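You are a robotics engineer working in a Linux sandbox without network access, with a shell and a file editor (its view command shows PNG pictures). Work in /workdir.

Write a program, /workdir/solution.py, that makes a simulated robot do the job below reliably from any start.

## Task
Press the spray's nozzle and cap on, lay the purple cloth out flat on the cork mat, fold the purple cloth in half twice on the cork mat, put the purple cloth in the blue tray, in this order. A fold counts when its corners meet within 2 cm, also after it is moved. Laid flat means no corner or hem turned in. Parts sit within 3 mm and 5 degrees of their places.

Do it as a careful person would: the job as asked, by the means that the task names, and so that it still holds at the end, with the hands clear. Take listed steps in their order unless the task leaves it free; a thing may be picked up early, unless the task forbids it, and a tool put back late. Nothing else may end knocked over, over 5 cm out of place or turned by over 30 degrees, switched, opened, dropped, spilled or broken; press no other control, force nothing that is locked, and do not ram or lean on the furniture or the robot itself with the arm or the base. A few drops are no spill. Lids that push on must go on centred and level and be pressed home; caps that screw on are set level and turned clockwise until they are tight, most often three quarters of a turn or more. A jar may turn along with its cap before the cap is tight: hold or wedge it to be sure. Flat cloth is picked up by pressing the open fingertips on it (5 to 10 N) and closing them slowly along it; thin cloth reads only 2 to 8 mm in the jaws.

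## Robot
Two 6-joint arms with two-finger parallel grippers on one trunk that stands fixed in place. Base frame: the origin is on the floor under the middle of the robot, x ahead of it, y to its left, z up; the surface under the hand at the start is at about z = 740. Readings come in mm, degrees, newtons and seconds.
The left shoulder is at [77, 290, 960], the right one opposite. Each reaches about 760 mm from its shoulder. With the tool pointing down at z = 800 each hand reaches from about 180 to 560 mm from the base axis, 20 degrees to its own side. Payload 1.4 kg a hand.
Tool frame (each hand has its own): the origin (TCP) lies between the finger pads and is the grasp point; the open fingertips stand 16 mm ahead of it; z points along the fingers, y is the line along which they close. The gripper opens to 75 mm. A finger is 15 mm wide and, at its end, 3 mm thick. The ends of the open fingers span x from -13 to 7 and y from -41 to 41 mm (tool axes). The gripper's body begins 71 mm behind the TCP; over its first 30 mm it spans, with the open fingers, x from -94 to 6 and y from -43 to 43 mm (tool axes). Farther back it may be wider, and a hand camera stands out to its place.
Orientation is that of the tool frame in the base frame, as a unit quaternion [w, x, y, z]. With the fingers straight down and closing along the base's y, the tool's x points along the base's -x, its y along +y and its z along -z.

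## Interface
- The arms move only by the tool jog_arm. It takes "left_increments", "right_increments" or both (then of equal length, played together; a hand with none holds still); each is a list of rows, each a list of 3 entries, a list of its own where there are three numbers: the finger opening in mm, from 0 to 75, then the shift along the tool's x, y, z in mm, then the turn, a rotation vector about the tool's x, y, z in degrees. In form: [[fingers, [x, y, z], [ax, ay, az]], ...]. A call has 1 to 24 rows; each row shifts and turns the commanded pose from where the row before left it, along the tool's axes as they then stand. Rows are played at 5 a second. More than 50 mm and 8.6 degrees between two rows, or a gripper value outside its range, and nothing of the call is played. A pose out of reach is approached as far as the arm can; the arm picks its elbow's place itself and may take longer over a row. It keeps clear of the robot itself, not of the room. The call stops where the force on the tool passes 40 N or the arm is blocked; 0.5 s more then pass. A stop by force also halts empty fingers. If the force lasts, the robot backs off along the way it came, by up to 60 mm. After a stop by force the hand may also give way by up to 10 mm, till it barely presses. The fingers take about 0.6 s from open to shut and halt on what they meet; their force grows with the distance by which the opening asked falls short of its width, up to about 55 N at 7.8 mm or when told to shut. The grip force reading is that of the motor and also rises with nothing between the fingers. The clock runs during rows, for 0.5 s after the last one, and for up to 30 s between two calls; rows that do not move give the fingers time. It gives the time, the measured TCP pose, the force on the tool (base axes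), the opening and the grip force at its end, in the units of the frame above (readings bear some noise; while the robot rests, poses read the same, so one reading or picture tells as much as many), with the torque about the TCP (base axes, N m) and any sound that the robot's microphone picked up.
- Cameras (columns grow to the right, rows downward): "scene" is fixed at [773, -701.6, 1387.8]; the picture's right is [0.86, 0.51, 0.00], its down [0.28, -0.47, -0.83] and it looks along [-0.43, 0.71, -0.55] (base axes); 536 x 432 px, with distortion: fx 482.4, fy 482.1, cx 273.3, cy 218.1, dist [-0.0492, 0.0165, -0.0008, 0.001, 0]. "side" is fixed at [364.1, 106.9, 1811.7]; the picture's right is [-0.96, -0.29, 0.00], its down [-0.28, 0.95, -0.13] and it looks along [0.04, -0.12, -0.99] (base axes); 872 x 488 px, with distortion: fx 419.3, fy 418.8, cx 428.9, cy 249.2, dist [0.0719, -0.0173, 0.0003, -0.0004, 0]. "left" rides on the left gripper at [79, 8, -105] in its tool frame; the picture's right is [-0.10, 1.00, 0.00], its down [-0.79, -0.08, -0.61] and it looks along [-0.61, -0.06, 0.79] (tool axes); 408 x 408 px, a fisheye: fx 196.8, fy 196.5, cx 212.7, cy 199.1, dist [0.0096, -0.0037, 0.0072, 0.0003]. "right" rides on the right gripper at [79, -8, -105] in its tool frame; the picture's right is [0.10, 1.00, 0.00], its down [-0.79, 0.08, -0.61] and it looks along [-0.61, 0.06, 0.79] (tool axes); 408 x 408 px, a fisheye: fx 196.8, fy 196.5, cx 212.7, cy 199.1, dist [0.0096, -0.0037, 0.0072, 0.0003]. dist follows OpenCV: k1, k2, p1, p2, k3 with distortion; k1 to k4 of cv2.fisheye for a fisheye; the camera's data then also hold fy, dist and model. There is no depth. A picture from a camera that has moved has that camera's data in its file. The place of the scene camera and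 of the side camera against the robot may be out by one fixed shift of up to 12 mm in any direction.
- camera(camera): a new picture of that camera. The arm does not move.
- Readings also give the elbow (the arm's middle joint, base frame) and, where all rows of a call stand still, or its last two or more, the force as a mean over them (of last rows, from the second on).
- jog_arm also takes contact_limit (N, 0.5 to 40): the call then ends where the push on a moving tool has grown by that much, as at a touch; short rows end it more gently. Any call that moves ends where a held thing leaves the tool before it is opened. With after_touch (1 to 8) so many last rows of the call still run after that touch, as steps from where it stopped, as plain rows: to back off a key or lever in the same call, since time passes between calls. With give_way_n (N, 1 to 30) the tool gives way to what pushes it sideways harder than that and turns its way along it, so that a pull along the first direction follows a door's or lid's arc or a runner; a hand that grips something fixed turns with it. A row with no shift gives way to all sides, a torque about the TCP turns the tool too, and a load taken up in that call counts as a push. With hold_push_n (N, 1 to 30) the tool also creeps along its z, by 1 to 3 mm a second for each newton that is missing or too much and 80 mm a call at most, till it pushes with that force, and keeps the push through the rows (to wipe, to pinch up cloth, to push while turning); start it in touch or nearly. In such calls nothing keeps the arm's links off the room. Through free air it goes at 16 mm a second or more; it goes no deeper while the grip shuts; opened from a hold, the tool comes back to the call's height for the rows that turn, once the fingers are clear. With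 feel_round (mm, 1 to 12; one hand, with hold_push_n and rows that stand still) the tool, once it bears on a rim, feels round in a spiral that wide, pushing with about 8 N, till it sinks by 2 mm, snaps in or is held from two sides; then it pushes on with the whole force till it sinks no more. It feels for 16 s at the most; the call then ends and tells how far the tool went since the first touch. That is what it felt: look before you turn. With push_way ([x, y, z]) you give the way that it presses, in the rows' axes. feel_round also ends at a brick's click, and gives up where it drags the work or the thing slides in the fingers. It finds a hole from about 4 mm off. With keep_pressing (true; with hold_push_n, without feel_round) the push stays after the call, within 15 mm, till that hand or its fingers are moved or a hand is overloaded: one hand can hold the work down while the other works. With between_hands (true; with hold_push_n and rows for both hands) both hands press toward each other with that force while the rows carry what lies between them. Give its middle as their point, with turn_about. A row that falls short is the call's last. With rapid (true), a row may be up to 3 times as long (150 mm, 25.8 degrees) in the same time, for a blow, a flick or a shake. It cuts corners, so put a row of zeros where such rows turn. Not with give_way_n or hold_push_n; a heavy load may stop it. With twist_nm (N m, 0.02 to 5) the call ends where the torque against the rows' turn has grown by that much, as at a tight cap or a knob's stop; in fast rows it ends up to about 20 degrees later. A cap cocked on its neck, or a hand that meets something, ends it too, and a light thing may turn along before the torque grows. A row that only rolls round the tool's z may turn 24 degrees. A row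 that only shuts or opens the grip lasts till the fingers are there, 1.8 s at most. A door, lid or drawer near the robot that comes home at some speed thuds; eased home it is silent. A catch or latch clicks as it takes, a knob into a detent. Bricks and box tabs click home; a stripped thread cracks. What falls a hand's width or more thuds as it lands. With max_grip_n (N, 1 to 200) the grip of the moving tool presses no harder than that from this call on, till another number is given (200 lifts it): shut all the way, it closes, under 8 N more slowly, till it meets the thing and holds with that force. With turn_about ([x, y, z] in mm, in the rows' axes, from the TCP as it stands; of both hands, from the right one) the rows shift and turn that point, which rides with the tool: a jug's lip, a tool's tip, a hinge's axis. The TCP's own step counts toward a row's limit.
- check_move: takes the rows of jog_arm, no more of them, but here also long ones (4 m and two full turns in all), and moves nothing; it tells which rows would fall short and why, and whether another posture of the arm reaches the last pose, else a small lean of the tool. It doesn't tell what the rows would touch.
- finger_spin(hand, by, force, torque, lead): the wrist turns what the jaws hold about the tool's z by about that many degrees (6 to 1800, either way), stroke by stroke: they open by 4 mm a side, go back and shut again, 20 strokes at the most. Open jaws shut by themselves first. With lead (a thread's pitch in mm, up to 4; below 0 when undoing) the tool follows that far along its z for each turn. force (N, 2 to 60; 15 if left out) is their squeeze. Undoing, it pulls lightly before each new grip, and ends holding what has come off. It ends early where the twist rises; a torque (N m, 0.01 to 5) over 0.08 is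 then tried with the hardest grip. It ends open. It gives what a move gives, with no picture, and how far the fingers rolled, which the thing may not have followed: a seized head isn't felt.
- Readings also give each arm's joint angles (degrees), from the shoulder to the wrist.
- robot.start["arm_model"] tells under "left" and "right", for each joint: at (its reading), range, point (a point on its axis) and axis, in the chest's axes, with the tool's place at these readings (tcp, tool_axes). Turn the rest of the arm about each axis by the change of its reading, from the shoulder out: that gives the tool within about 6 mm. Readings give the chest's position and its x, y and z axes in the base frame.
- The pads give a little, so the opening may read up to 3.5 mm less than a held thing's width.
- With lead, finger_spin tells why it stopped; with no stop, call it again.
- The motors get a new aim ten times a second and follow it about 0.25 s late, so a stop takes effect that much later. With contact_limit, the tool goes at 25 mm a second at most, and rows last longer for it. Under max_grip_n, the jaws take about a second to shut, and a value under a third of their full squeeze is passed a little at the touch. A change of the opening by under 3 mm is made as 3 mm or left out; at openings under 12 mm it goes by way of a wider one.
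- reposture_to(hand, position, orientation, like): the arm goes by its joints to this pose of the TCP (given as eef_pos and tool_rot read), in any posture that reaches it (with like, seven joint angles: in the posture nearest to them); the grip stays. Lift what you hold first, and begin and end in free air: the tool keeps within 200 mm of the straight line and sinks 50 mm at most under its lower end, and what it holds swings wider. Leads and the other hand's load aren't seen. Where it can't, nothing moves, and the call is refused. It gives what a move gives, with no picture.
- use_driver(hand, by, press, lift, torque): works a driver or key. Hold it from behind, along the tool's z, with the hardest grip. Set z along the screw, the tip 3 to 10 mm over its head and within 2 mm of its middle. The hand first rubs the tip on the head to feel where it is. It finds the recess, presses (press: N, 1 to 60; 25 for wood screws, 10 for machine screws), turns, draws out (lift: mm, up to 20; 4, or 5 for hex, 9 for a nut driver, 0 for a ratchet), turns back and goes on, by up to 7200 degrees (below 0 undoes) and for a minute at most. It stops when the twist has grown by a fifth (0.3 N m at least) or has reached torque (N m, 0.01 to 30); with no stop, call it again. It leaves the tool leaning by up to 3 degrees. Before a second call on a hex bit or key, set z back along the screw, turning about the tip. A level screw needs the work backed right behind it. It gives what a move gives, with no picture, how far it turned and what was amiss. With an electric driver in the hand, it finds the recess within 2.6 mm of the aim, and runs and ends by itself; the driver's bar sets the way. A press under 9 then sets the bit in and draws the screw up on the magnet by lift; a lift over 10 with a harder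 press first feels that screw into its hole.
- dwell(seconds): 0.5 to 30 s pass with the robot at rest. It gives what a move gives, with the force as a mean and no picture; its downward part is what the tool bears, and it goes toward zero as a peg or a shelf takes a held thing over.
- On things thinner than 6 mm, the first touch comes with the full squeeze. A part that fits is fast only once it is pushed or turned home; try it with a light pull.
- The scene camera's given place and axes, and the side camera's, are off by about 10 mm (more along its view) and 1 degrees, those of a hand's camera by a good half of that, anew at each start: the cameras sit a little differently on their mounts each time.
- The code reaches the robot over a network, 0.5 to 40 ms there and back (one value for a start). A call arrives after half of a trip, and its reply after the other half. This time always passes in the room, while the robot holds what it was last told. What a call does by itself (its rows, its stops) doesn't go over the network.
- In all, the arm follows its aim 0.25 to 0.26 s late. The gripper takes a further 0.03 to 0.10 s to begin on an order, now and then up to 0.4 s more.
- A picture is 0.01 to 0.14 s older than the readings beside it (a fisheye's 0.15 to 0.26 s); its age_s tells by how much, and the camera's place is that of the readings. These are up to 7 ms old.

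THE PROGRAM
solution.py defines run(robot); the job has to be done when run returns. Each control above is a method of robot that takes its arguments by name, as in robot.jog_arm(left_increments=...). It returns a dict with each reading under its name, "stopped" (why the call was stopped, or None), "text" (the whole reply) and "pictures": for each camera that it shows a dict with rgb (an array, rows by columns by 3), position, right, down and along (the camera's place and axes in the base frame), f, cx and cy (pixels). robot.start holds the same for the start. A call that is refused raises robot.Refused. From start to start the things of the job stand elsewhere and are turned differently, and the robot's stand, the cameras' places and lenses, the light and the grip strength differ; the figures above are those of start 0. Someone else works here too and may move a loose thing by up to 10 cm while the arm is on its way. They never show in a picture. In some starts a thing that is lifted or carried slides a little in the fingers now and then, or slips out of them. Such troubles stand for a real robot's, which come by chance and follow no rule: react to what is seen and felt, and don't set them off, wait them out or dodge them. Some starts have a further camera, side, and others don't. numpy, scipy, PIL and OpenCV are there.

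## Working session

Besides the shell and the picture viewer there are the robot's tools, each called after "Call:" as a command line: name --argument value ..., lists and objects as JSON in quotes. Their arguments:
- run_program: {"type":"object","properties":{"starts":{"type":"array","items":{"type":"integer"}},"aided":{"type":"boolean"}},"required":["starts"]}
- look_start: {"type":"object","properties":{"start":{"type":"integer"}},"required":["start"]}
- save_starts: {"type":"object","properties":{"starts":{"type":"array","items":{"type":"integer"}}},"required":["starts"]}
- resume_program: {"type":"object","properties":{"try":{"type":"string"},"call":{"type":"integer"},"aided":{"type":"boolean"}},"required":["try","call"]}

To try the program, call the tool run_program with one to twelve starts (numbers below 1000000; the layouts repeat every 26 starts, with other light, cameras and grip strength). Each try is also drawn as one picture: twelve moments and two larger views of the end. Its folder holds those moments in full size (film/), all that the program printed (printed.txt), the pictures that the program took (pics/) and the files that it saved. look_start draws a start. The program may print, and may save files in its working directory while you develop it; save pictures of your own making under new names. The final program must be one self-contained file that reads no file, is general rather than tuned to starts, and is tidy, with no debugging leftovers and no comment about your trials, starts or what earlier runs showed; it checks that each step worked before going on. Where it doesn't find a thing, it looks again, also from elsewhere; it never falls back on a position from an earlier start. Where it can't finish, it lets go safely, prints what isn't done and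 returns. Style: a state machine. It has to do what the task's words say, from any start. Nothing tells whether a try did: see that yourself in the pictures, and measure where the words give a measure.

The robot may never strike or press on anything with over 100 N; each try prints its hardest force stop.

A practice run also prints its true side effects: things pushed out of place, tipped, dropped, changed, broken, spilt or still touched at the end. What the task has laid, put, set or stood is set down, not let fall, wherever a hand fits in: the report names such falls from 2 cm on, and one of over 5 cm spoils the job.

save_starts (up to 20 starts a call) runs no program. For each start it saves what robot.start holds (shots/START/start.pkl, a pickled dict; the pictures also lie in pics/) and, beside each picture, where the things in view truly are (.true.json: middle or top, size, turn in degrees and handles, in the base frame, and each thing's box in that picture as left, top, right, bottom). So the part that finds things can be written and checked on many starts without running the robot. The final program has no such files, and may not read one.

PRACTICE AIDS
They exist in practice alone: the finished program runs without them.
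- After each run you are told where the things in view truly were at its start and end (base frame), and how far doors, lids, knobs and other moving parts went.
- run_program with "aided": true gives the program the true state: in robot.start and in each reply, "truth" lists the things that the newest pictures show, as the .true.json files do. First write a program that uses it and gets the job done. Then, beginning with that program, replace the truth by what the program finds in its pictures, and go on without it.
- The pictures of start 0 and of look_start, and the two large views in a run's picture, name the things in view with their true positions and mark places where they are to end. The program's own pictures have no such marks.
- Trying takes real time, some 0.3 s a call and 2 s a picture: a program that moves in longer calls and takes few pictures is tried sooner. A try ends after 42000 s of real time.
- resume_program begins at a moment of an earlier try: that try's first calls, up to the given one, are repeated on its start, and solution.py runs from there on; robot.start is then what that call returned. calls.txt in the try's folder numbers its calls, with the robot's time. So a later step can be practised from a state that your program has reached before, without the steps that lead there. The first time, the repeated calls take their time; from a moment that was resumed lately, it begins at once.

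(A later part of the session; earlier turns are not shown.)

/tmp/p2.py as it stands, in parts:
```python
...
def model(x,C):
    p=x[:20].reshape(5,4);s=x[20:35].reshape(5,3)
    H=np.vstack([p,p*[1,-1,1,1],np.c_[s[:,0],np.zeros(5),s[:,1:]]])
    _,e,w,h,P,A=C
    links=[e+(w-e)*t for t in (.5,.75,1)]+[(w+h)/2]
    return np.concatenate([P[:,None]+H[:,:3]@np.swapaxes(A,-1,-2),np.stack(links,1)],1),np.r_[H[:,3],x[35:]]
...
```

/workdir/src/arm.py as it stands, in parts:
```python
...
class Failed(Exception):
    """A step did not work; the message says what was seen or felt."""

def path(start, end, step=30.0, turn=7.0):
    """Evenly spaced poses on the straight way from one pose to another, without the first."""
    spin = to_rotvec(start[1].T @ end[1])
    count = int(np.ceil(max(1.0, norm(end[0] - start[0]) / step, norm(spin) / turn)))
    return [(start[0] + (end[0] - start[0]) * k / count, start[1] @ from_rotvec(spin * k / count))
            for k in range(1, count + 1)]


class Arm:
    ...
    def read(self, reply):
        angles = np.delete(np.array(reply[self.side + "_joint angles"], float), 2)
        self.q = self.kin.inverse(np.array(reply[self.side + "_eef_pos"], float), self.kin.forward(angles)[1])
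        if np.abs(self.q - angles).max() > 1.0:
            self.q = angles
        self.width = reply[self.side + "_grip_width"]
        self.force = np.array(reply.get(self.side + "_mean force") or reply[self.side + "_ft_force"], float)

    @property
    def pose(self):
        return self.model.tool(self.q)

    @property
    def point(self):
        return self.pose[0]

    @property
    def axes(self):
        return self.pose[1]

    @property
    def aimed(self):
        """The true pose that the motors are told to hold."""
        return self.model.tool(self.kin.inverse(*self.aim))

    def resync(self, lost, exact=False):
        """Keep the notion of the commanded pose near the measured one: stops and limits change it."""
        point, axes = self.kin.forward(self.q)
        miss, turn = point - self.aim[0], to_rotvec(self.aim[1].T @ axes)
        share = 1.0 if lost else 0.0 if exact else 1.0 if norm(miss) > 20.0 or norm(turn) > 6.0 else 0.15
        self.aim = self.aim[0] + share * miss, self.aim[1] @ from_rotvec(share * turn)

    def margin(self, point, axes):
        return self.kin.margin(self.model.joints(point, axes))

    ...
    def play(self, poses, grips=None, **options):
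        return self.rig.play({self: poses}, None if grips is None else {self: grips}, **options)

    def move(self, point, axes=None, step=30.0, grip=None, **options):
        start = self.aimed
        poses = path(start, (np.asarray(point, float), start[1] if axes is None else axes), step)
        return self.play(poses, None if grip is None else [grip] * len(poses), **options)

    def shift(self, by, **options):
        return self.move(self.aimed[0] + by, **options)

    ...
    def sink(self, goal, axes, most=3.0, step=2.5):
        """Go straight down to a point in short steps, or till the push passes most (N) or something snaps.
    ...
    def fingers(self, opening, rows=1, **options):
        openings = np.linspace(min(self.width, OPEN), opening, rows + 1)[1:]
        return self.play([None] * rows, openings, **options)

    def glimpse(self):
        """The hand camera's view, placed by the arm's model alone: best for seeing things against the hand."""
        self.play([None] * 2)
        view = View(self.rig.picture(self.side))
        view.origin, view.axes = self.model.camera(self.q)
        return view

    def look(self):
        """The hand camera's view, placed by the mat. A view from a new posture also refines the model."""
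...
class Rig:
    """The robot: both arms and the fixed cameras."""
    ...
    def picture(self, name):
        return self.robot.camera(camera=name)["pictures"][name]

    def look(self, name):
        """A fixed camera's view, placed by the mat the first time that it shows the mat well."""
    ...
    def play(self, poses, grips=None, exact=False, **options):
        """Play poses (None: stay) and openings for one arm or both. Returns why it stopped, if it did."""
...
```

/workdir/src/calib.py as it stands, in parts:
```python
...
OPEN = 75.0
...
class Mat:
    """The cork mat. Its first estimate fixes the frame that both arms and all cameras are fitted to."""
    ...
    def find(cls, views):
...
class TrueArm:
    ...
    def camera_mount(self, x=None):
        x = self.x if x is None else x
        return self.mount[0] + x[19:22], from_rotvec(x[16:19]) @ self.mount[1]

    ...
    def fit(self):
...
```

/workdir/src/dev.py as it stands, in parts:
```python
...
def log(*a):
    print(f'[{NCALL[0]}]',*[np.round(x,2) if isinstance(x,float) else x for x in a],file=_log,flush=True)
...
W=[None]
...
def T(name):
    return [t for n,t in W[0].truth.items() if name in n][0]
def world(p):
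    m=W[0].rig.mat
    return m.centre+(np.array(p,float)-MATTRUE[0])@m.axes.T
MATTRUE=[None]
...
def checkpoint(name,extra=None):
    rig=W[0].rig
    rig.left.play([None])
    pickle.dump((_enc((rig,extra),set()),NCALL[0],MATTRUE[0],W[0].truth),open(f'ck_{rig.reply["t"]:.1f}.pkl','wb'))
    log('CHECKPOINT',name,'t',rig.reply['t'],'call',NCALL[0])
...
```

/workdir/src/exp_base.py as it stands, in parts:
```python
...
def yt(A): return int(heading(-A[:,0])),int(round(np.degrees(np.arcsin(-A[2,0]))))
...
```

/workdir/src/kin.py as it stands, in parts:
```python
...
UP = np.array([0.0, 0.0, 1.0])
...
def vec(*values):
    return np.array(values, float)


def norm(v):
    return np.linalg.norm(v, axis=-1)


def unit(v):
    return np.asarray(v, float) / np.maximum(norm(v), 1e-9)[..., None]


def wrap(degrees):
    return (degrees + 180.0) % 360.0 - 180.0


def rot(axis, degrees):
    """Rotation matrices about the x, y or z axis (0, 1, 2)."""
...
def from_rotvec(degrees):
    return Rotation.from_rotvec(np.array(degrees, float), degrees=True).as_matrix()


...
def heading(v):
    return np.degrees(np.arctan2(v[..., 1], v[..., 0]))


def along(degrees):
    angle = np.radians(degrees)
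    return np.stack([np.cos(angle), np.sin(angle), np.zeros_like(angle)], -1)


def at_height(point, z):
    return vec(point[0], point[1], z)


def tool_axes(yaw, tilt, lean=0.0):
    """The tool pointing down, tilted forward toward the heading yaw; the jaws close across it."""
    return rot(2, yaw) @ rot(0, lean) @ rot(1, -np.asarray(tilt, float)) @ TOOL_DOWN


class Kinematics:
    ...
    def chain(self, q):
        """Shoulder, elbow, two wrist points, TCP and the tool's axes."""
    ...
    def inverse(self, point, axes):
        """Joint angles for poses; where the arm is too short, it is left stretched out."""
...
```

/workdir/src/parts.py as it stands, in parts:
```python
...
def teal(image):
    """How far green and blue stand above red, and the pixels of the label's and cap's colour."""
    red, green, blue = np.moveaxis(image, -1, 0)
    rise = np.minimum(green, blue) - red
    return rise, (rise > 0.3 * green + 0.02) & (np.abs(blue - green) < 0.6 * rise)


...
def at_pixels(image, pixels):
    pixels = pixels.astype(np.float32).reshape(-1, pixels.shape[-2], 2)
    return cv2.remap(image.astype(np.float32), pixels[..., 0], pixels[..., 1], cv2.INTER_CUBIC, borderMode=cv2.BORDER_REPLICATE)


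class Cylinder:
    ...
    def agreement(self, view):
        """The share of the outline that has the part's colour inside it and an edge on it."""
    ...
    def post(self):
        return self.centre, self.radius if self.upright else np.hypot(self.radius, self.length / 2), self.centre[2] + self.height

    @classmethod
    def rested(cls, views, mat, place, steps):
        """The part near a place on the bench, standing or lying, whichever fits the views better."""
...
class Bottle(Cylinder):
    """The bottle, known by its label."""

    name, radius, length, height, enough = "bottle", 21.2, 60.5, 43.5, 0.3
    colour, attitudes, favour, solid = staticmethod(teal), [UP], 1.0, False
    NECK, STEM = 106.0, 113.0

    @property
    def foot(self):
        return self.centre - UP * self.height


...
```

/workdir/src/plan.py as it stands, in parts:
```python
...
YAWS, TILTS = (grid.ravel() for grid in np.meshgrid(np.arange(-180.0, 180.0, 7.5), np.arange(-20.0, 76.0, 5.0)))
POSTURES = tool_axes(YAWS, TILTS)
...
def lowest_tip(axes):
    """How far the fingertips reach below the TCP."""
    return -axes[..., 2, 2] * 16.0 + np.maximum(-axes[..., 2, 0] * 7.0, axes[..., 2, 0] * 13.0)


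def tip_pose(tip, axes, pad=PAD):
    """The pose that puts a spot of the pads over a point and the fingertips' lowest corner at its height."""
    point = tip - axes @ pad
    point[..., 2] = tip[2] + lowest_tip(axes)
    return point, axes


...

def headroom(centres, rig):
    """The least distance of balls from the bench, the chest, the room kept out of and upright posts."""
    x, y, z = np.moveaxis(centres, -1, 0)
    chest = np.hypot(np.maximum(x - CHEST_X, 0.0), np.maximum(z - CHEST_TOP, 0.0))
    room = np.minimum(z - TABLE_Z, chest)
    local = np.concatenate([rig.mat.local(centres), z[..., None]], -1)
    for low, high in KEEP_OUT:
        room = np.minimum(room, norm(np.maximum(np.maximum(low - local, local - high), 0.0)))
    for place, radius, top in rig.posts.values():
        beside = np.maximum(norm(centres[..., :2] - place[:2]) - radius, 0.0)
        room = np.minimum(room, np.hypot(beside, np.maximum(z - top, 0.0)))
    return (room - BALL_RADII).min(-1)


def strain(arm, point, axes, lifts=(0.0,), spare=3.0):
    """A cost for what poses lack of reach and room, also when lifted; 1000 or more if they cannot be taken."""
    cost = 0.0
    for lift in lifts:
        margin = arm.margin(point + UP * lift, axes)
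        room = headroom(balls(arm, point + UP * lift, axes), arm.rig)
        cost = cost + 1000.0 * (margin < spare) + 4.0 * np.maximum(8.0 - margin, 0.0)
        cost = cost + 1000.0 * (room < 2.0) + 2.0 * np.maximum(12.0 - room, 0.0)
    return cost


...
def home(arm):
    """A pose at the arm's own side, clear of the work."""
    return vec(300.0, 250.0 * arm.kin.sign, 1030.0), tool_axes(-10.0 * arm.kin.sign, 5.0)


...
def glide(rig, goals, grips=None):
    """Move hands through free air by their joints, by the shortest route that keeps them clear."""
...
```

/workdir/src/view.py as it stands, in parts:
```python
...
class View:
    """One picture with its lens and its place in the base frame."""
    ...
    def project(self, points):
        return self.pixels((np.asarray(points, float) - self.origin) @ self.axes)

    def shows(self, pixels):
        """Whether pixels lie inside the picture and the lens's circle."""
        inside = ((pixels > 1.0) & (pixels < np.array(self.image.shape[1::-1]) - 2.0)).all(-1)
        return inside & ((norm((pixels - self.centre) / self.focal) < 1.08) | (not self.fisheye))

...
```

View /workdir/view/a.png

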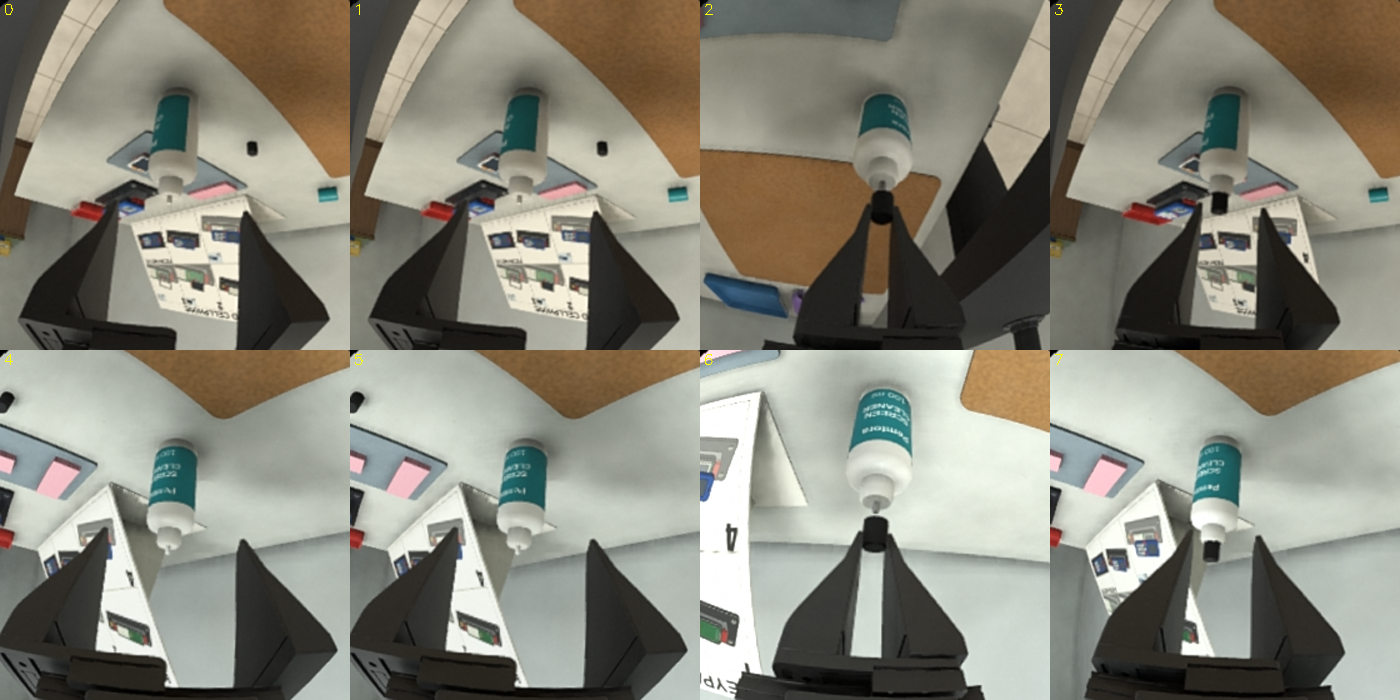

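```bash
cd /workdir; python3 - <<'EOF'
p='src/parts.py'; s=open(p).read()
s=s.replace('''    @property
    def foot(self):
        return self.centre - UP * self.height
''','''    @property
    def foot(self):
        return self.centre - UP * self.height

    @property
    def post(self):
        return self.centre, self.radius + 1.0, self.foot[2] + 132.0

    def orient(self, views):
        """Find the way that the label faces."""
        normals = along(np.arange(0.0, 360.0, 10.0))
        points = self.centre + normals * self.radius + UP * np.linspace(-26.0, 26.0, 7)[:, None, None]
        votes, seen = 0.0, 0.0
        for view in views:
            facing = np.maximum(normals @ unit(view.origin - self.centre), 0.0) * view.shows(view.project(self.centre))
            votes = votes + facing * (np.minimum(2.0 * at_pixels(teal(view.image)[1], view.project(points)).mean(0), 1.0) - 0.5)
            seen = seen + facing
        self.front = unit(votes / (seen + 0.2) @ normals)
''')
s=s.replace('''    NECK, STEM = 106.0, 113.0
''','')
s=s.replace('''        return self.centre, self.radius if self.upright else np.hypot(self.radius, self.length / 2), self.centre[2] + self.height
''','''        radius = self.radius if self.upright else np.hypot(self.radius, self.length / 2)
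        return self.centre, radius, self.centre[2] + self.height
''')
open(p,'w').write(s)
EOF
cat > src/spray.py <<'EOF'


# ---------------------------------------------------------------- handling the spray's parts

HOLD = vec(2.0, 0.0, 9.0)
FINE_YAWS, FINE_TILTS = (grid.ravel() for grid in np.meshgrid(np.arange(-180.0, 180.0, 5.0), np.arange(-50.0, 58.0, 2.5)))
FINE = tool_axes(FINE_YAWS, FINE_TILTS)


def outward(arm, point):
    return heading(point - arm.kin.base)


def clash(posts, points, clear):
    """Whether points come near a post."""
    hit = np.zeros(points.shape[:-1], bool)
    for place, radius, top in posts.values():
        hit |= (norm((points - place)[..., :2]) < radius + clear) & (points[..., 2] < top + 3.0)
    return hit


def peek(arm, point, yaw, distance=170.0):
    """A close view of a point, as near as may be along a heading, past the bottle."""
    origin = arm.model.camera_mount()[0]
    options = []
    for more in (0.0, 50.0, 110.0, 180.0):
        points = point - POSTURES @ (origin + (distance + more) * vec(-0.36, 0.0, 0.93))
        cost = np.abs(wrap(YAWS - yaw)) + np.abs(TILTS - 25.0) + 0.25 * more + strain(arm, points, POSTURES, (0.0, -25.0))
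        sight = point + (points + POSTURES @ origin - point) * np.linspace(0.1, 0.9, 9)[:, None, None]
        for place, radius, top in arm.rig.posts.values():
            if norm((place - point)[:2]) > radius:
                cost += 150.0 * ((norm((sight - place)[..., :2]) < radius + 16.0) & (sight[..., 2] < top + 10.0)).any(0)
        cost += 1000.0 * ((points[:, 2] - lowest_tip(POSTURES) < 820.0) | clash(arm.rig.posts, points - UP * 50.0, 35.0))
        options.append((cost.min(), points[cost.argmin()], POSTURES[cost.argmin()]))
    cost, *pose = min(options, key=lambda option: option[0])
    if cost > 1000.0:
        raise Failed("the hand cannot get a close view")
    glide(arm.rig, {arm: pose})
    return arm.look()


def close_in(arm, part, goal, axes, enough, opening=None):
    """Come down to a pose that goes with a part, placing the part against the hand from views on the way."""
    views, others = [], {name: post for name, post in arm.rig.posts.items() if name != part.name}
    for side, height in ((32.0, 60.0), (-32.0, 35.0), (0.0, 5.0)):
        point = goal() + UP * height + axes[:, 1] * side
        if strain(arm, point, axes, spare=0.0) > 1000.0 or clash(others, point - UP * 30.0, 45.0):
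            point = goal() + UP * height
        if views:
            arm.move(point, axes, step=15.0)
        else:
            glide(arm.rig, {arm: (point, axes)}, None if opening is None else {arm: [opening]})
        views.append(arm.glimpse())
        sight = unit(part.centre - views[-1].origin)
        ways = [axes[:, 1], np.cross(axes[:, 1], sight), 2.5 * sight][:min(len(views) + 1, 3)]
        part.fit(views, (2.5, 1.0, 0.3, 0.1) if side else (0.8, 0.3, 0.1), ways)
        log('      close', part.name, part.centre, [round(part.agreement(view), 2) for view in views])
        if max(part.agreement(view) for view in views[-2:]) < enough and (len(views) > 1 or enough > 0.4):
            raise Failed(f"the {part.name} is not where it was seen")
    return views


def grasp_poses(arm, part, axes):
    """Poses that straddle a part, and what each costs."""
    ground = part.centre[2] - part.height
    points = tip_pose(at_height(part.centre, ground + (part.hold if part.upright else 4.0)), axes, HOLD)[0]
    others = {name: post for name, post in arm.rig.posts.items() if name != part.name}
    cost = strain(arm, points, axes, (0.0, 30.0, 60.0), -2.0, others)
    for side in (-1.0, 1.0):
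        for spot in (vec(3.0, side * (part.radius + 10.0), 14.0), vec(-3.0, side * (part.radius + 14.0), -5.0)):
            cost += 300.0 * clash(others, points + axes @ spot, 8.0)
    return points, cost


def grasp(arm, part, axes):
    """Close the fingers on a part and lift it. The arm then knows the part's place in the tool's frame."""
    def goal():
        return grasp_poses(arm, part, axes[None])[0][0]

    opening = 2.0 * part.radius + 16.0 + (part.length - part.radius) * abs(part.axis @ axes[:, 1])
    close_in(arm, part, lambda: goal() + UP * (part.height + 10.0), axes, 0.5, opening)
    del arm.rig.posts[part.name]
    height = arm.sink(goal(), axes, 4.0, 3.0)[1]
    view = arm.glimpse()
    part.fit([view], (0.4, 0.1), [axes[:, 1], np.cross(axes[:, 1], unit(part.centre - view.origin))])
    log('   grasp', part.centre, round(part.agreement(view), 2), arm.point - goal())
    if height > goal()[2] + 4.0 or part.agreement(view) < 0.35:
        raise Failed(f"the fingers did not come down round the {part.name}")
    arm.fingers(0.0, 4, max_grip_n=30.0)
    view = arm.glimpse()
    if abs(arm.width - 2.0 * part.radius + 1.0) > 4.0:
        raise Failed(f"the fingers missed the {part.name}")
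    part.centre = part.centre + ((arm.point - part.centre) @ arm.axes[:, 1]) * arm.axes[:, 1]
    part.fit([view], (0.3, 0.1), [np.cross(axes[:, 1], unit(part.centre - view.origin))])
    arm.held = type(part)(arm.axes.T @ (part.centre - arm.point), arm.axes.T @ part.axis)
    log('   closed', arm.width, round(part.agreement(view), 2), arm.held.centre)
    arm.shift(UP * 60.0, step=15.0)


def follow_slide(arm, view):
    """Check that the part is still held, and note how far it has slid down in the fingers."""
    held = arm.held
    if arm.width < 2.0 * held.radius - 5.0:
        arm.held = None
        raise Failed(f"the {held.name} slipped out of the fingers")
    part = type(held)(arm.point + arm.axes @ held.centre, arm.axes @ held.axis).fit([view], (1.5, 0.5, 0.1), [UP])
    log('      slid', arm.axes.T @ (part.centre - arm.point) - held.centre, round(part.agreement(view), 2))
    held.centre = arm.axes.T @ (part.centre - arm.point)


def free_spot(rig):
    """A handy spot on the mat's right half, clear of the other parts."""
    spots = rig.mat.centre + np.array([(x, y, 0.0) for x in np.arange(-140.0, 141.0, 20.0) for y in np.arange(-150.0, 1.0, 25.0)])
    return spots[(norm(spots[:, :2] - [390.0, -160.0]) + 500.0 * clash(rig.posts, spots, 110.0)
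                  + 500.0 * clash(rig.posts, spots, 50.0)).argmin()]


def set_down(arm, spot, axes):
    """Put the held part on a spot of the bench and draw the hand up."""
    height = type(arm.held)(spot, axes @ arm.held.axis).height
    over_bottle(arm, spot)
    glide(arm.rig, {arm: (spot + UP * (height + 45.0) - axes @ arm.held.centre, axes)})
    follow_slide(arm, arm.glimpse())
    goal = spot + UP * height - axes @ arm.held.centre
    arm.move(goal + UP * 14.0, axes, step=12.0)
    arm.sink(goal - UP * 8.0, axes, 3.0, 2.0)
    let_go(arm)


def let_go(arm):
    arm.play([arm.pose] * 3, np.linspace(arm.width, min(arm.width + 20.0, OPEN), 4)[1:])
    arm.held = None
    arm.shift(UP * 50.0, step=12.0)


def turn_over(arm, part):
    """Take a part to a free spot and stand it on its open end, or else lay it so that it can be stood up next."""
    spot = free_spot(arm.rig)
    points, costs = grasp_poses(arm, part, FINE)
    askew = np.degrees(np.arcsin(np.abs(FINE[:, :, 1] @ part.axis).clip(0.0, 1.0)))
    costs = costs + np.minimum(askew, 110.0 - askew) * 4.0
    point = spot + UP * (part.length / 2 + 2.0)
    places = strain(arm, np.tile(point, (len(FINE), 1)), FINE, (0.0, 50.0))
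    picks, puts = np.argsort(costs)[:300], np.flatnonzero(places < 1000.0)
    after = np.einsum("pij,gj->gpi", FINE[puts], part.axis @ FINE[picks])
    standing = np.degrees(np.arccos(np.clip(-after[..., 2], -1.0, 1.0))) * 15.0 + 2000.0 * (askew[picks, None] > 8.0)
    lying = 400.0 + np.abs(after[..., 2]) * 2000.0 + np.abs(wrap(heading(after) - outward(arm, spot)))
    total = costs[picks, None] + places[puts] + np.minimum(standing, lying)
    pick, put = np.unravel_index(total.argmin(), total.shape)
    log('   turn', part.name, yt(FINE[picks[pick]]), yt(FINE[puts[put]]), total.min(), costs[picks[pick]], after[pick, put])
    if costs[picks[pick]] > 1000.0:
        raise Failed(f"the {part.name} is out of reach")
    grasp(arm, part, FINE[picks[pick]])
    set_down(arm, spot, FINE[puts[put]])
    return type(part)(spot + UP * 15.0, after[pick, put])


def over_bottle(arm, goal):
    """Lift the hand over the bottle's height if the bottle is near its way."""
    way = arm.point + np.linspace(0.0, 1.0, 20)[:, None] * at_height(goal - arm.point, 0.0)
    if clash(arm.rig.posts, way - UP * 50.0, 70.0).any():
        arm.move(at_height(arm.aimed[0], 925.0), step=20.0)


def pressing_costs(arm, bottle, height, axes):
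    """Costs of postures for pushing down on the bottle with the fingertips at a height over its foot.

    The push should pass near the wrist's soft joints, and the camera should see the label."""
    points = tip_pose(bottle.foot + UP * height, axes, HOLD)[0]
    cost = strain(arm, points, axes, (0.0, 45.0), posts={"bottle": (bottle.centre, 22.0, bottle.foot[2] + 90.0)})
    _, _, wrist, hand = arm.kin.chain(arm.kin.inverse(points, axes))[:4]
    out = along(outward(arm, hand))
    cost += 0.5 * np.hypot(((points - wrist) * out).sum(-1), ((points - hand) * np.cross(UP, out)).sum(-1))
    cost += 2.0 * np.maximum(np.abs(wrap(heading(axes[:, :, 0]) - heading(bottle.front))) - 140.0, 0.0)
    return cost + 1000.0 * (axes[:, 2, 0] > 0.0)


def push_on(arm, bottle):
    """Centre the held part over the bottle and push it home, trying spots round about. Returns whether it went on."""
    def over(height):
        return bottle.foot + UP * (height + held.length / 2) - axes @ held.centre

    held = arm.held
    upright = np.abs(FINE @ held.axis + UP).max(1)
    axes = FINE[(pressing_costs(arm, bottle, held.seat + held.hold, FINE) + 3000.0 * upright).argmin()]
    axes = from_rotvec(np.degrees(np.cross(UP, axes @ held.axis))) @ axes
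    log('   push', yt(axes), heading(bottle.front))
    over_bottle(arm, bottle.centre)
    views = close_in(arm, bottle, lambda: over(held.entry + 16.0), axes, 0.12)
    follow_slide(arm, views[-1])
    ahead = unit(np.cross(axes[:, 1], UP))
    for nudge in (0.0, 2.0, -2.0, 4.0, -4.0, 0.0):
        arm.sink(over(held.entry + 6.0) + ahead * nudge, axes, 4.0, 3.0)
        view = arm.glimpse()
        seen = Bottle(bottle.centre).fit([view], (0.8, 0.2, 0.1))
        follow_slide(arm, view)
        log('   over', nudge, seen.centre - bottle.centre, round(seen.agreement(view), 2))
        misalign(arm, held, bottle)
        if seen.agreement(view) < 0.5 * bottle.agreement(views[-1]):
            raise Failed("the bottle has moved")
        if seen.agreement(view) > 0.25:
            bottle.centre = seen.centre
        push, height, snapped = arm.sink(over(held.seat - 6.0) + ahead * nudge, axes, 30.0, 2.0)
        depth = height - over(held.seat)[2]
        log('   pushed', push, depth, snapped)
        st('pushed', held.name, 'bottle')
        if snapped or depth < 1.5:
            return True
        arm.play([arm.pose])
        arm.move(over(held.entry + 18.0), axes, step=8.0)
    return False


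def press_home(arm, bottle, kind):
    """Press on a part that sits too high on the bottle with the shut fingertips."""
    def over(height):
        return tip_pose(bottle.foot + UP * (height + kind.length), axes, vec(4.0, 0.0, 15.0))[0]

    axes = FINE[pressing_costs(arm, bottle, kind.seat + kind.length, FINE).argmin()]
    close_in(arm, bottle, lambda: over(kind.entry + 10.0), axes, 0.12, 0.0)
    arm.sink(over(kind.seat - 6.0), axes, 32.0, 2.0)
    arm.play([arm.pose])
    arm.shift(UP * 50.0, step=12.0)
EOF
python3 - <<'EOF'
p='/workdir/src/plan.py'; s=open(p).read()
s=s.replace('def headroom(centres, rig):','def headroom(centres, rig, posts=None):').replace('in rig.posts.values():\n        beside','in (rig.posts if posts is None else posts).values():\n        beside')
s=s.replace('lifts=(0.0,), spare=3.0):','lifts=(0.0,), spare=3.0, posts=None):').replace('axes), arm.rig)\n        cost','axes), arm.rig, posts)\n        cost')
open(p,'w').write(s)
EOF
cat > src/job.py <<'EOF'


# ---------------------------------------------------------------- the job

class Job:
    """The state machine. Each state does one step, checks it and returns the next state."""

    # Places over the mat's middle (x, y outward, z) and postures (yaw, tilt, lean) from which a hand sees the mat.
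    SIGHTS = [(-80, 250, 250, -20, 0, 0), (-20, 150, 200, -60, 15, 0), (40, 130, 185, 20, 25, 10), (-60, 110, 130, -90, -15, 10),
              (-60, 120, 230, 40, -10, -15), (60, 200, 220, -30, 35, 0), (-110, 170, 185, -30, 10, -20)]
    # Places (x, y from the mat's middle) and postures (yaw, tilt) from which the right hand sees the spray's parts.
    LOOKOUTS = [(-150, -230, -15, 0), (-40, -330, 35, 20), (0, -150, -45, 20), (60, -200, -10, 35), (-100, -100, 0, 10),
                (-100, -380, 60, -5), (-140, -140, -70, -15)]

    def __init__(self, robot):
        self.rig = Rig(robot)
        self.left, self.right = self.rig.arms
        self.loose = [Nozzle, Cap]
        self.bottle = self.part = None
        self.visits = {}

    def count(self, name, most):
        """Count one more go at something, and give up if there have been too many."""
        self.visits[name] = self.visits.get(name, 0) + 1
        if self.visits[name] > most:
            raise GiveUp(f"{name} did not work in {most} goes")
        return self.visits[name]

    def calibrate(self):
        """Find the mat, and fit both arms' models and the fixed cameras to it."""
        rig = self.rig
        self.count("finding the mat", 3)
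        rig.mat = Mat.find([View(rig.picture(name)) for name in rig.fixed])
        if rig.mat is None:
            raise Failed("the mat is not to be seen")
        middle = vec(np.clip(rig.mat.centre[0], 420.0, 470.0), *rig.mat.centre[1:])
        glide(rig, {arm: home(arm) for arm in rig.arms}, {arm: [OPEN] for arm in rig.arms})
        for arm in rig.arms:
            side = arm.kin.sign
            for x, y, z, yaw, tilt, lean in self.SIGHTS:
                pose = middle + vec(x, side * y, z), tool_axes(side * yaw, tilt, side * lean)
                if arm.margin(*pose) > 2.0:
                    glide(rig, {arm: pose})
                    arm.look()
            glide(rig, {arm: home(arm)})
            if len(arm.model.poses) < 4:
                raise Failed(f"the {arm.side} hand's camera does not show the mat")
        return self.find_parts

    def find_parts(self):
        """Look over the bench for the bottle and the loose parts."""
        rig, arm, kind = self.rig, self.right, self.loose[0]
        go = self.count(f"putting the {kind.name} on", 9)
        views = [rig.look("scene")]
        views = views if rig.fixed["scene"] is not None else []
        wanted = [Bottle] + [kind for kind in self.loose if not isinstance(arm.held, kind)]
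        rig.posts = {}
        for x, y, yaw, tilt in self.LOOKOUTS:
            pose = vec(max(min(rig.mat.centre[0], 500.0) + x, 290.0), rig.mat.centre[1] + y, 985.0), tool_axes(yaw, tilt)
            if strain(arm, *pose) < 1000.0:
                glide(rig, {arm: pose}, None if arm.held else {arm: [OPEN]})
                views.append(arm.look())
            if len(views) > 3:
                found = {}
                for each in sorted(wanted, key=lambda each: -each.enough):
                    found[each] = each.find(views, rig.mat, [part for part in found.values() if part])
                if all(found.values()):
                    break
        st('found', 'bottle', 'nozzle', 'cap')
        rig.posts = {part.name: part.post for part in found.values() if part}
        if found[Bottle] is None:
            raise Failed("the bottle is not to be seen standing on the bench")
        self.bottle, self.part = found[Bottle], found.get(kind)
        self.bottle.orient(views)
        return self.push_part if arm.held else self.inspect_part if self.part else self.check_part

    def inspect_part(self):
        """See from close by how the part rests."""
        arm, part, views = self.right, self.part, []
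        for turn in (-35.0, 35.0, 90.0, -90.0):
            views.append(peek(arm, part.centre, outward(arm, part.centre) + turn))
            if len(views) > 1:
                self.part = type(part).rested(views, self.rig.mat, part.centre, (3.5, 1.5, 0.5, 0.2))
                log('   inspect', self.part.centre, self.part.axis, [round(self.part.agreement(view), 2) for view in views])
                st('seen', part.name)
                if max(self.part.agreement(view) for view in views[-2:]) < 0.6:
                    raise Failed(f"the {part.name} is not where it was seen")
                if self.part.orient(views):
                    self.rig.posts[part.name] = self.part.post
                    return self.take_part if self.part.axis[2] < -0.7 else self.turn_part
        raise Failed(f"the {part.name}'s open end is not to be seen")

    def turn_part(self):
        self.count(f"standing the {self.part.name} up", 8)
        self.part = turn_over(self.right, self.part)
        return self.inspect_part

    def take_part(self):
        """Pick the standing part up with a tilt of the hand that also suits the push."""
        arm, part = self.right, self.part
        picks = grasp_poses(arm, part, FINE)[1] + 0.1 * np.abs(wrap(FINE_YAWS - outward(arm, part.centre)))
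        puts = pressing_costs(arm, self.bottle, part.seat + part.hold, FINE)
        costs = picks + puts.reshape(-1, 72).min(1).repeat(72) + np.abs(FINE_TILTS - 10.0)
        log('   take', yt(FINE[costs.argmin()]), costs.min(), picks[costs.argmin()])
        if picks[costs.argmin()] > 200.0 or FINE_TILTS[costs.argmin()] > FINE_TILTS[puts.argmin()] + 16.0:
            if norm(part.centre - free_spot(self.rig)) > 60.0 and self.count("fetching a part", 99) < 4:
                axes = FINE[(picks + np.abs(FINE_TILTS - 10.0)).argmin()]
                spot = free_spot(self.rig)
                grasp(arm, part, axes)
                set_down(arm, spot, rot(2, outward(arm, spot) - heading(-axes[:, 0])) @ axes)
                self.part = type(part)(spot + UP * part.height)
                return self.inspect_part
        grasp(arm, part, FINE[costs.argmin()])
        return self.push_part

    def push_part(self):
        arm = self.right
        if push_on(arm, self.bottle):
            let_go(arm)
            return self.check_part
        spot = free_spot(self.rig)
        set_down(arm, spot, rot(2, outward(arm, spot) - heading(-arm.axes[:, 0])) @ arm.axes)
        raise Failed("the part did not go on the bottle")

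    def check_part(self):
        """Measure how high the part sits on the bottle."""
        arm, bottle, kind = self.right, self.bottle, self.loose[0]
        views = [peek(arm, bottle.foot + UP * 80.0, outward(arm, bottle.centre) + turn) for turn in (55.0, -55.0)]
        bottle.fit(views, (3.0, 1.0, 0.3))
        bottle.fit(views, (0.4, 0.1), np.eye(3))
        self.rig.posts["bottle"] = bottle.post
        seat = bottle.foot + UP * (kind.seat + kind.length / 2)
        part = kind(seat + UP * 8.0, -UP).fit(views, (3.5, 1.0, 0.3), [UP]).fit(views, (0.4, 0.1), np.eye(3))
        proud = part.centre[2] - seat[2]
        log('RESULT', kind.name, part.centre - seat, [round(each.agreement(view), 2) for view in views for each in (part, bottle)])
        st('end', kind.name, 'bottle')
        if max(part.agreement(view) for view in views) < 0.45:
            raise Failed(f"the {kind.name} is not on the bottle")
        if proud > 1.8 and self.count(f"pressing the {kind.name} home", 99) <= 3:
            press_home(arm, bottle, kind)
            return self.check_part
        if proud > 3.0:
            raise GiveUp(f"the {kind.name} sits {proud:.0f} mm too high")
        self.loose.pop(0)
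        return self.find_parts if self.loose else None

    def recover(self):
        """Get the hands clear after a step that did not work, and start again from what is to be seen."""
        for arm in self.rig.arms:
            if arm.held is None and arm.width < 30.0:
                arm.fingers(arm.width + 20.0, 3)
            if arm.point[2] < 940.0:
                arm.move(at_height(arm.point, min(arm.point[2] + 100.0, 950.0)), arm.axes, step=15.0)
        return self.calibrate if self.bottle is None and self.rig.mat is None else self.find_parts
EOF
sed -i 's/^def path(start, end/class GiveUp(Exception):\n    """The job cannot be finished; the message says why."""\n\n\ndef path(start, end/' src/arm.py
cat > src/exp_job.py <<'EOF'
def tw(n): return world(T(n)['centre'])
def st(tag,*names):
    if MATTRUE[0] is None: return
    log('   ',tag,[(n,tw(n).round(1).tolist(),T(n).get('yaw'),T(n).get('tilt')) for n in names if any(n in k for k in W[0].truth)])
def misalign(arm,held,bottle):
    if MATTRUE[0] is None: return
    believed=arm.point+arm.axes@held.centre-bottle.centre; true=tw(held.name)-tw('bottle')+UP*13.5
    e=true-believed; a=unit(np.cross(arm.axes[:,1],UP))
    log('   MISALIGN ahead',round(e@a,1),'side',round(e@arm.axes[:,1],1),'z',round(e[2],1),yt(arm.axes))
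def experiment(w,rig,extra):
    if rig is None: job=Job(w); w.rig=job.rig; name='calibrate'
    else: job,name=extra
    name=globals().get('FORCE') or name
    state=getattr(job,name)
    while state and state.__name__ not in STOP:
        log('STATE',state.__name__)
        try: state=state()
        except (Failed,w.Refused) as e:
            log('FAILED',e); state=job.recover
        if state and state.__name__ in CHECK: checkpoint(state.__name__,(job,state.__name__))
    log('END',job.visits)
EOF
cat > tools/dev.sh <<'EOF'
#!/bin/bash
# usage: dev.sh "python settings"   (dev build of the state machine)
cd /workdir; (cat src/kin.py src/view.py src/calib.py src/arm.py src/plan.py src/parts.py src/spray.py src/clothsee.py src/cloth.py src/job.py src/dev.py src/exp_base.py src/exp_job.py; echo "STOP=();CHECK=()"; echo "$1") > solution.py; python3 -m py_compile solution.py
EOF
chmod +x tools/dev.sh; touch src/cloth.py; tools/dev.sh "CHECK=('inspect_part',)"; python3 -m pyflakes solution.py | head
```

```text
python3.13: No module named pyflakes
```

```bash
cd /workdir; python3 - <<'EOF'
p='src/spray.py'; s=open(p).read()
s=s.replace('''def let_go(arm):''','''def put_aside(arm):
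    """Stand the held part on a free spot, the same way up as it is held. Returns the spot."""
    spot, turns = free_spot(arm.rig), np.arange(-180.0, 180.0, 10.0)
    axes = rot(2, turns) @ arm.axes
    points = spot + UP * arm.held.length / 2 - axes @ arm.held.centre
    set_down(arm, spot, axes[(strain(arm, points, axes, (0.0, 50.0)) + 0.1 * np.abs(turns)).argmin()])
    return spot


def let_go(arm):''')
open(p,'w').write(s)
p='src/job.py'; s=open(p).read()
a=s.index("        if picks[costs.argmin()] > 200.0"); b=s.index("    def check_part")
s=s[:a]+'''        awkward = costs.min() > puts.min() + 100.0 or FINE_TILTS[costs.argmin()] > max(FINE_TILTS[puts.argmin()], 10.0) + 16.0
        if awkward and norm(part.centre - free_spot(self.rig)) > 80.0:
            self.count(f"fetching the {part.name}", 4)
            grasp(arm, part, FINE[(picks + np.abs(FINE_TILTS - 10.0)).argmin()])
            self.part = type(part)(put_aside(arm) + UP * part.height)
            return self.inspect_part
        grasp(arm, part, FINE[costs.argmin()])
        return self.push_part

    def push_part(self):
        if not push_on(self.right, self.bottle):
            put_aside(self.right)
            raise Failed("the part did not go on the bottle")
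        let_go(self.right)
        return self.check_part

'''+s[b:]
open(p,'w').write(s)
EOF
tools/dev.sh "CHECK=('inspect_part',)"
```

```text
(no output)
```

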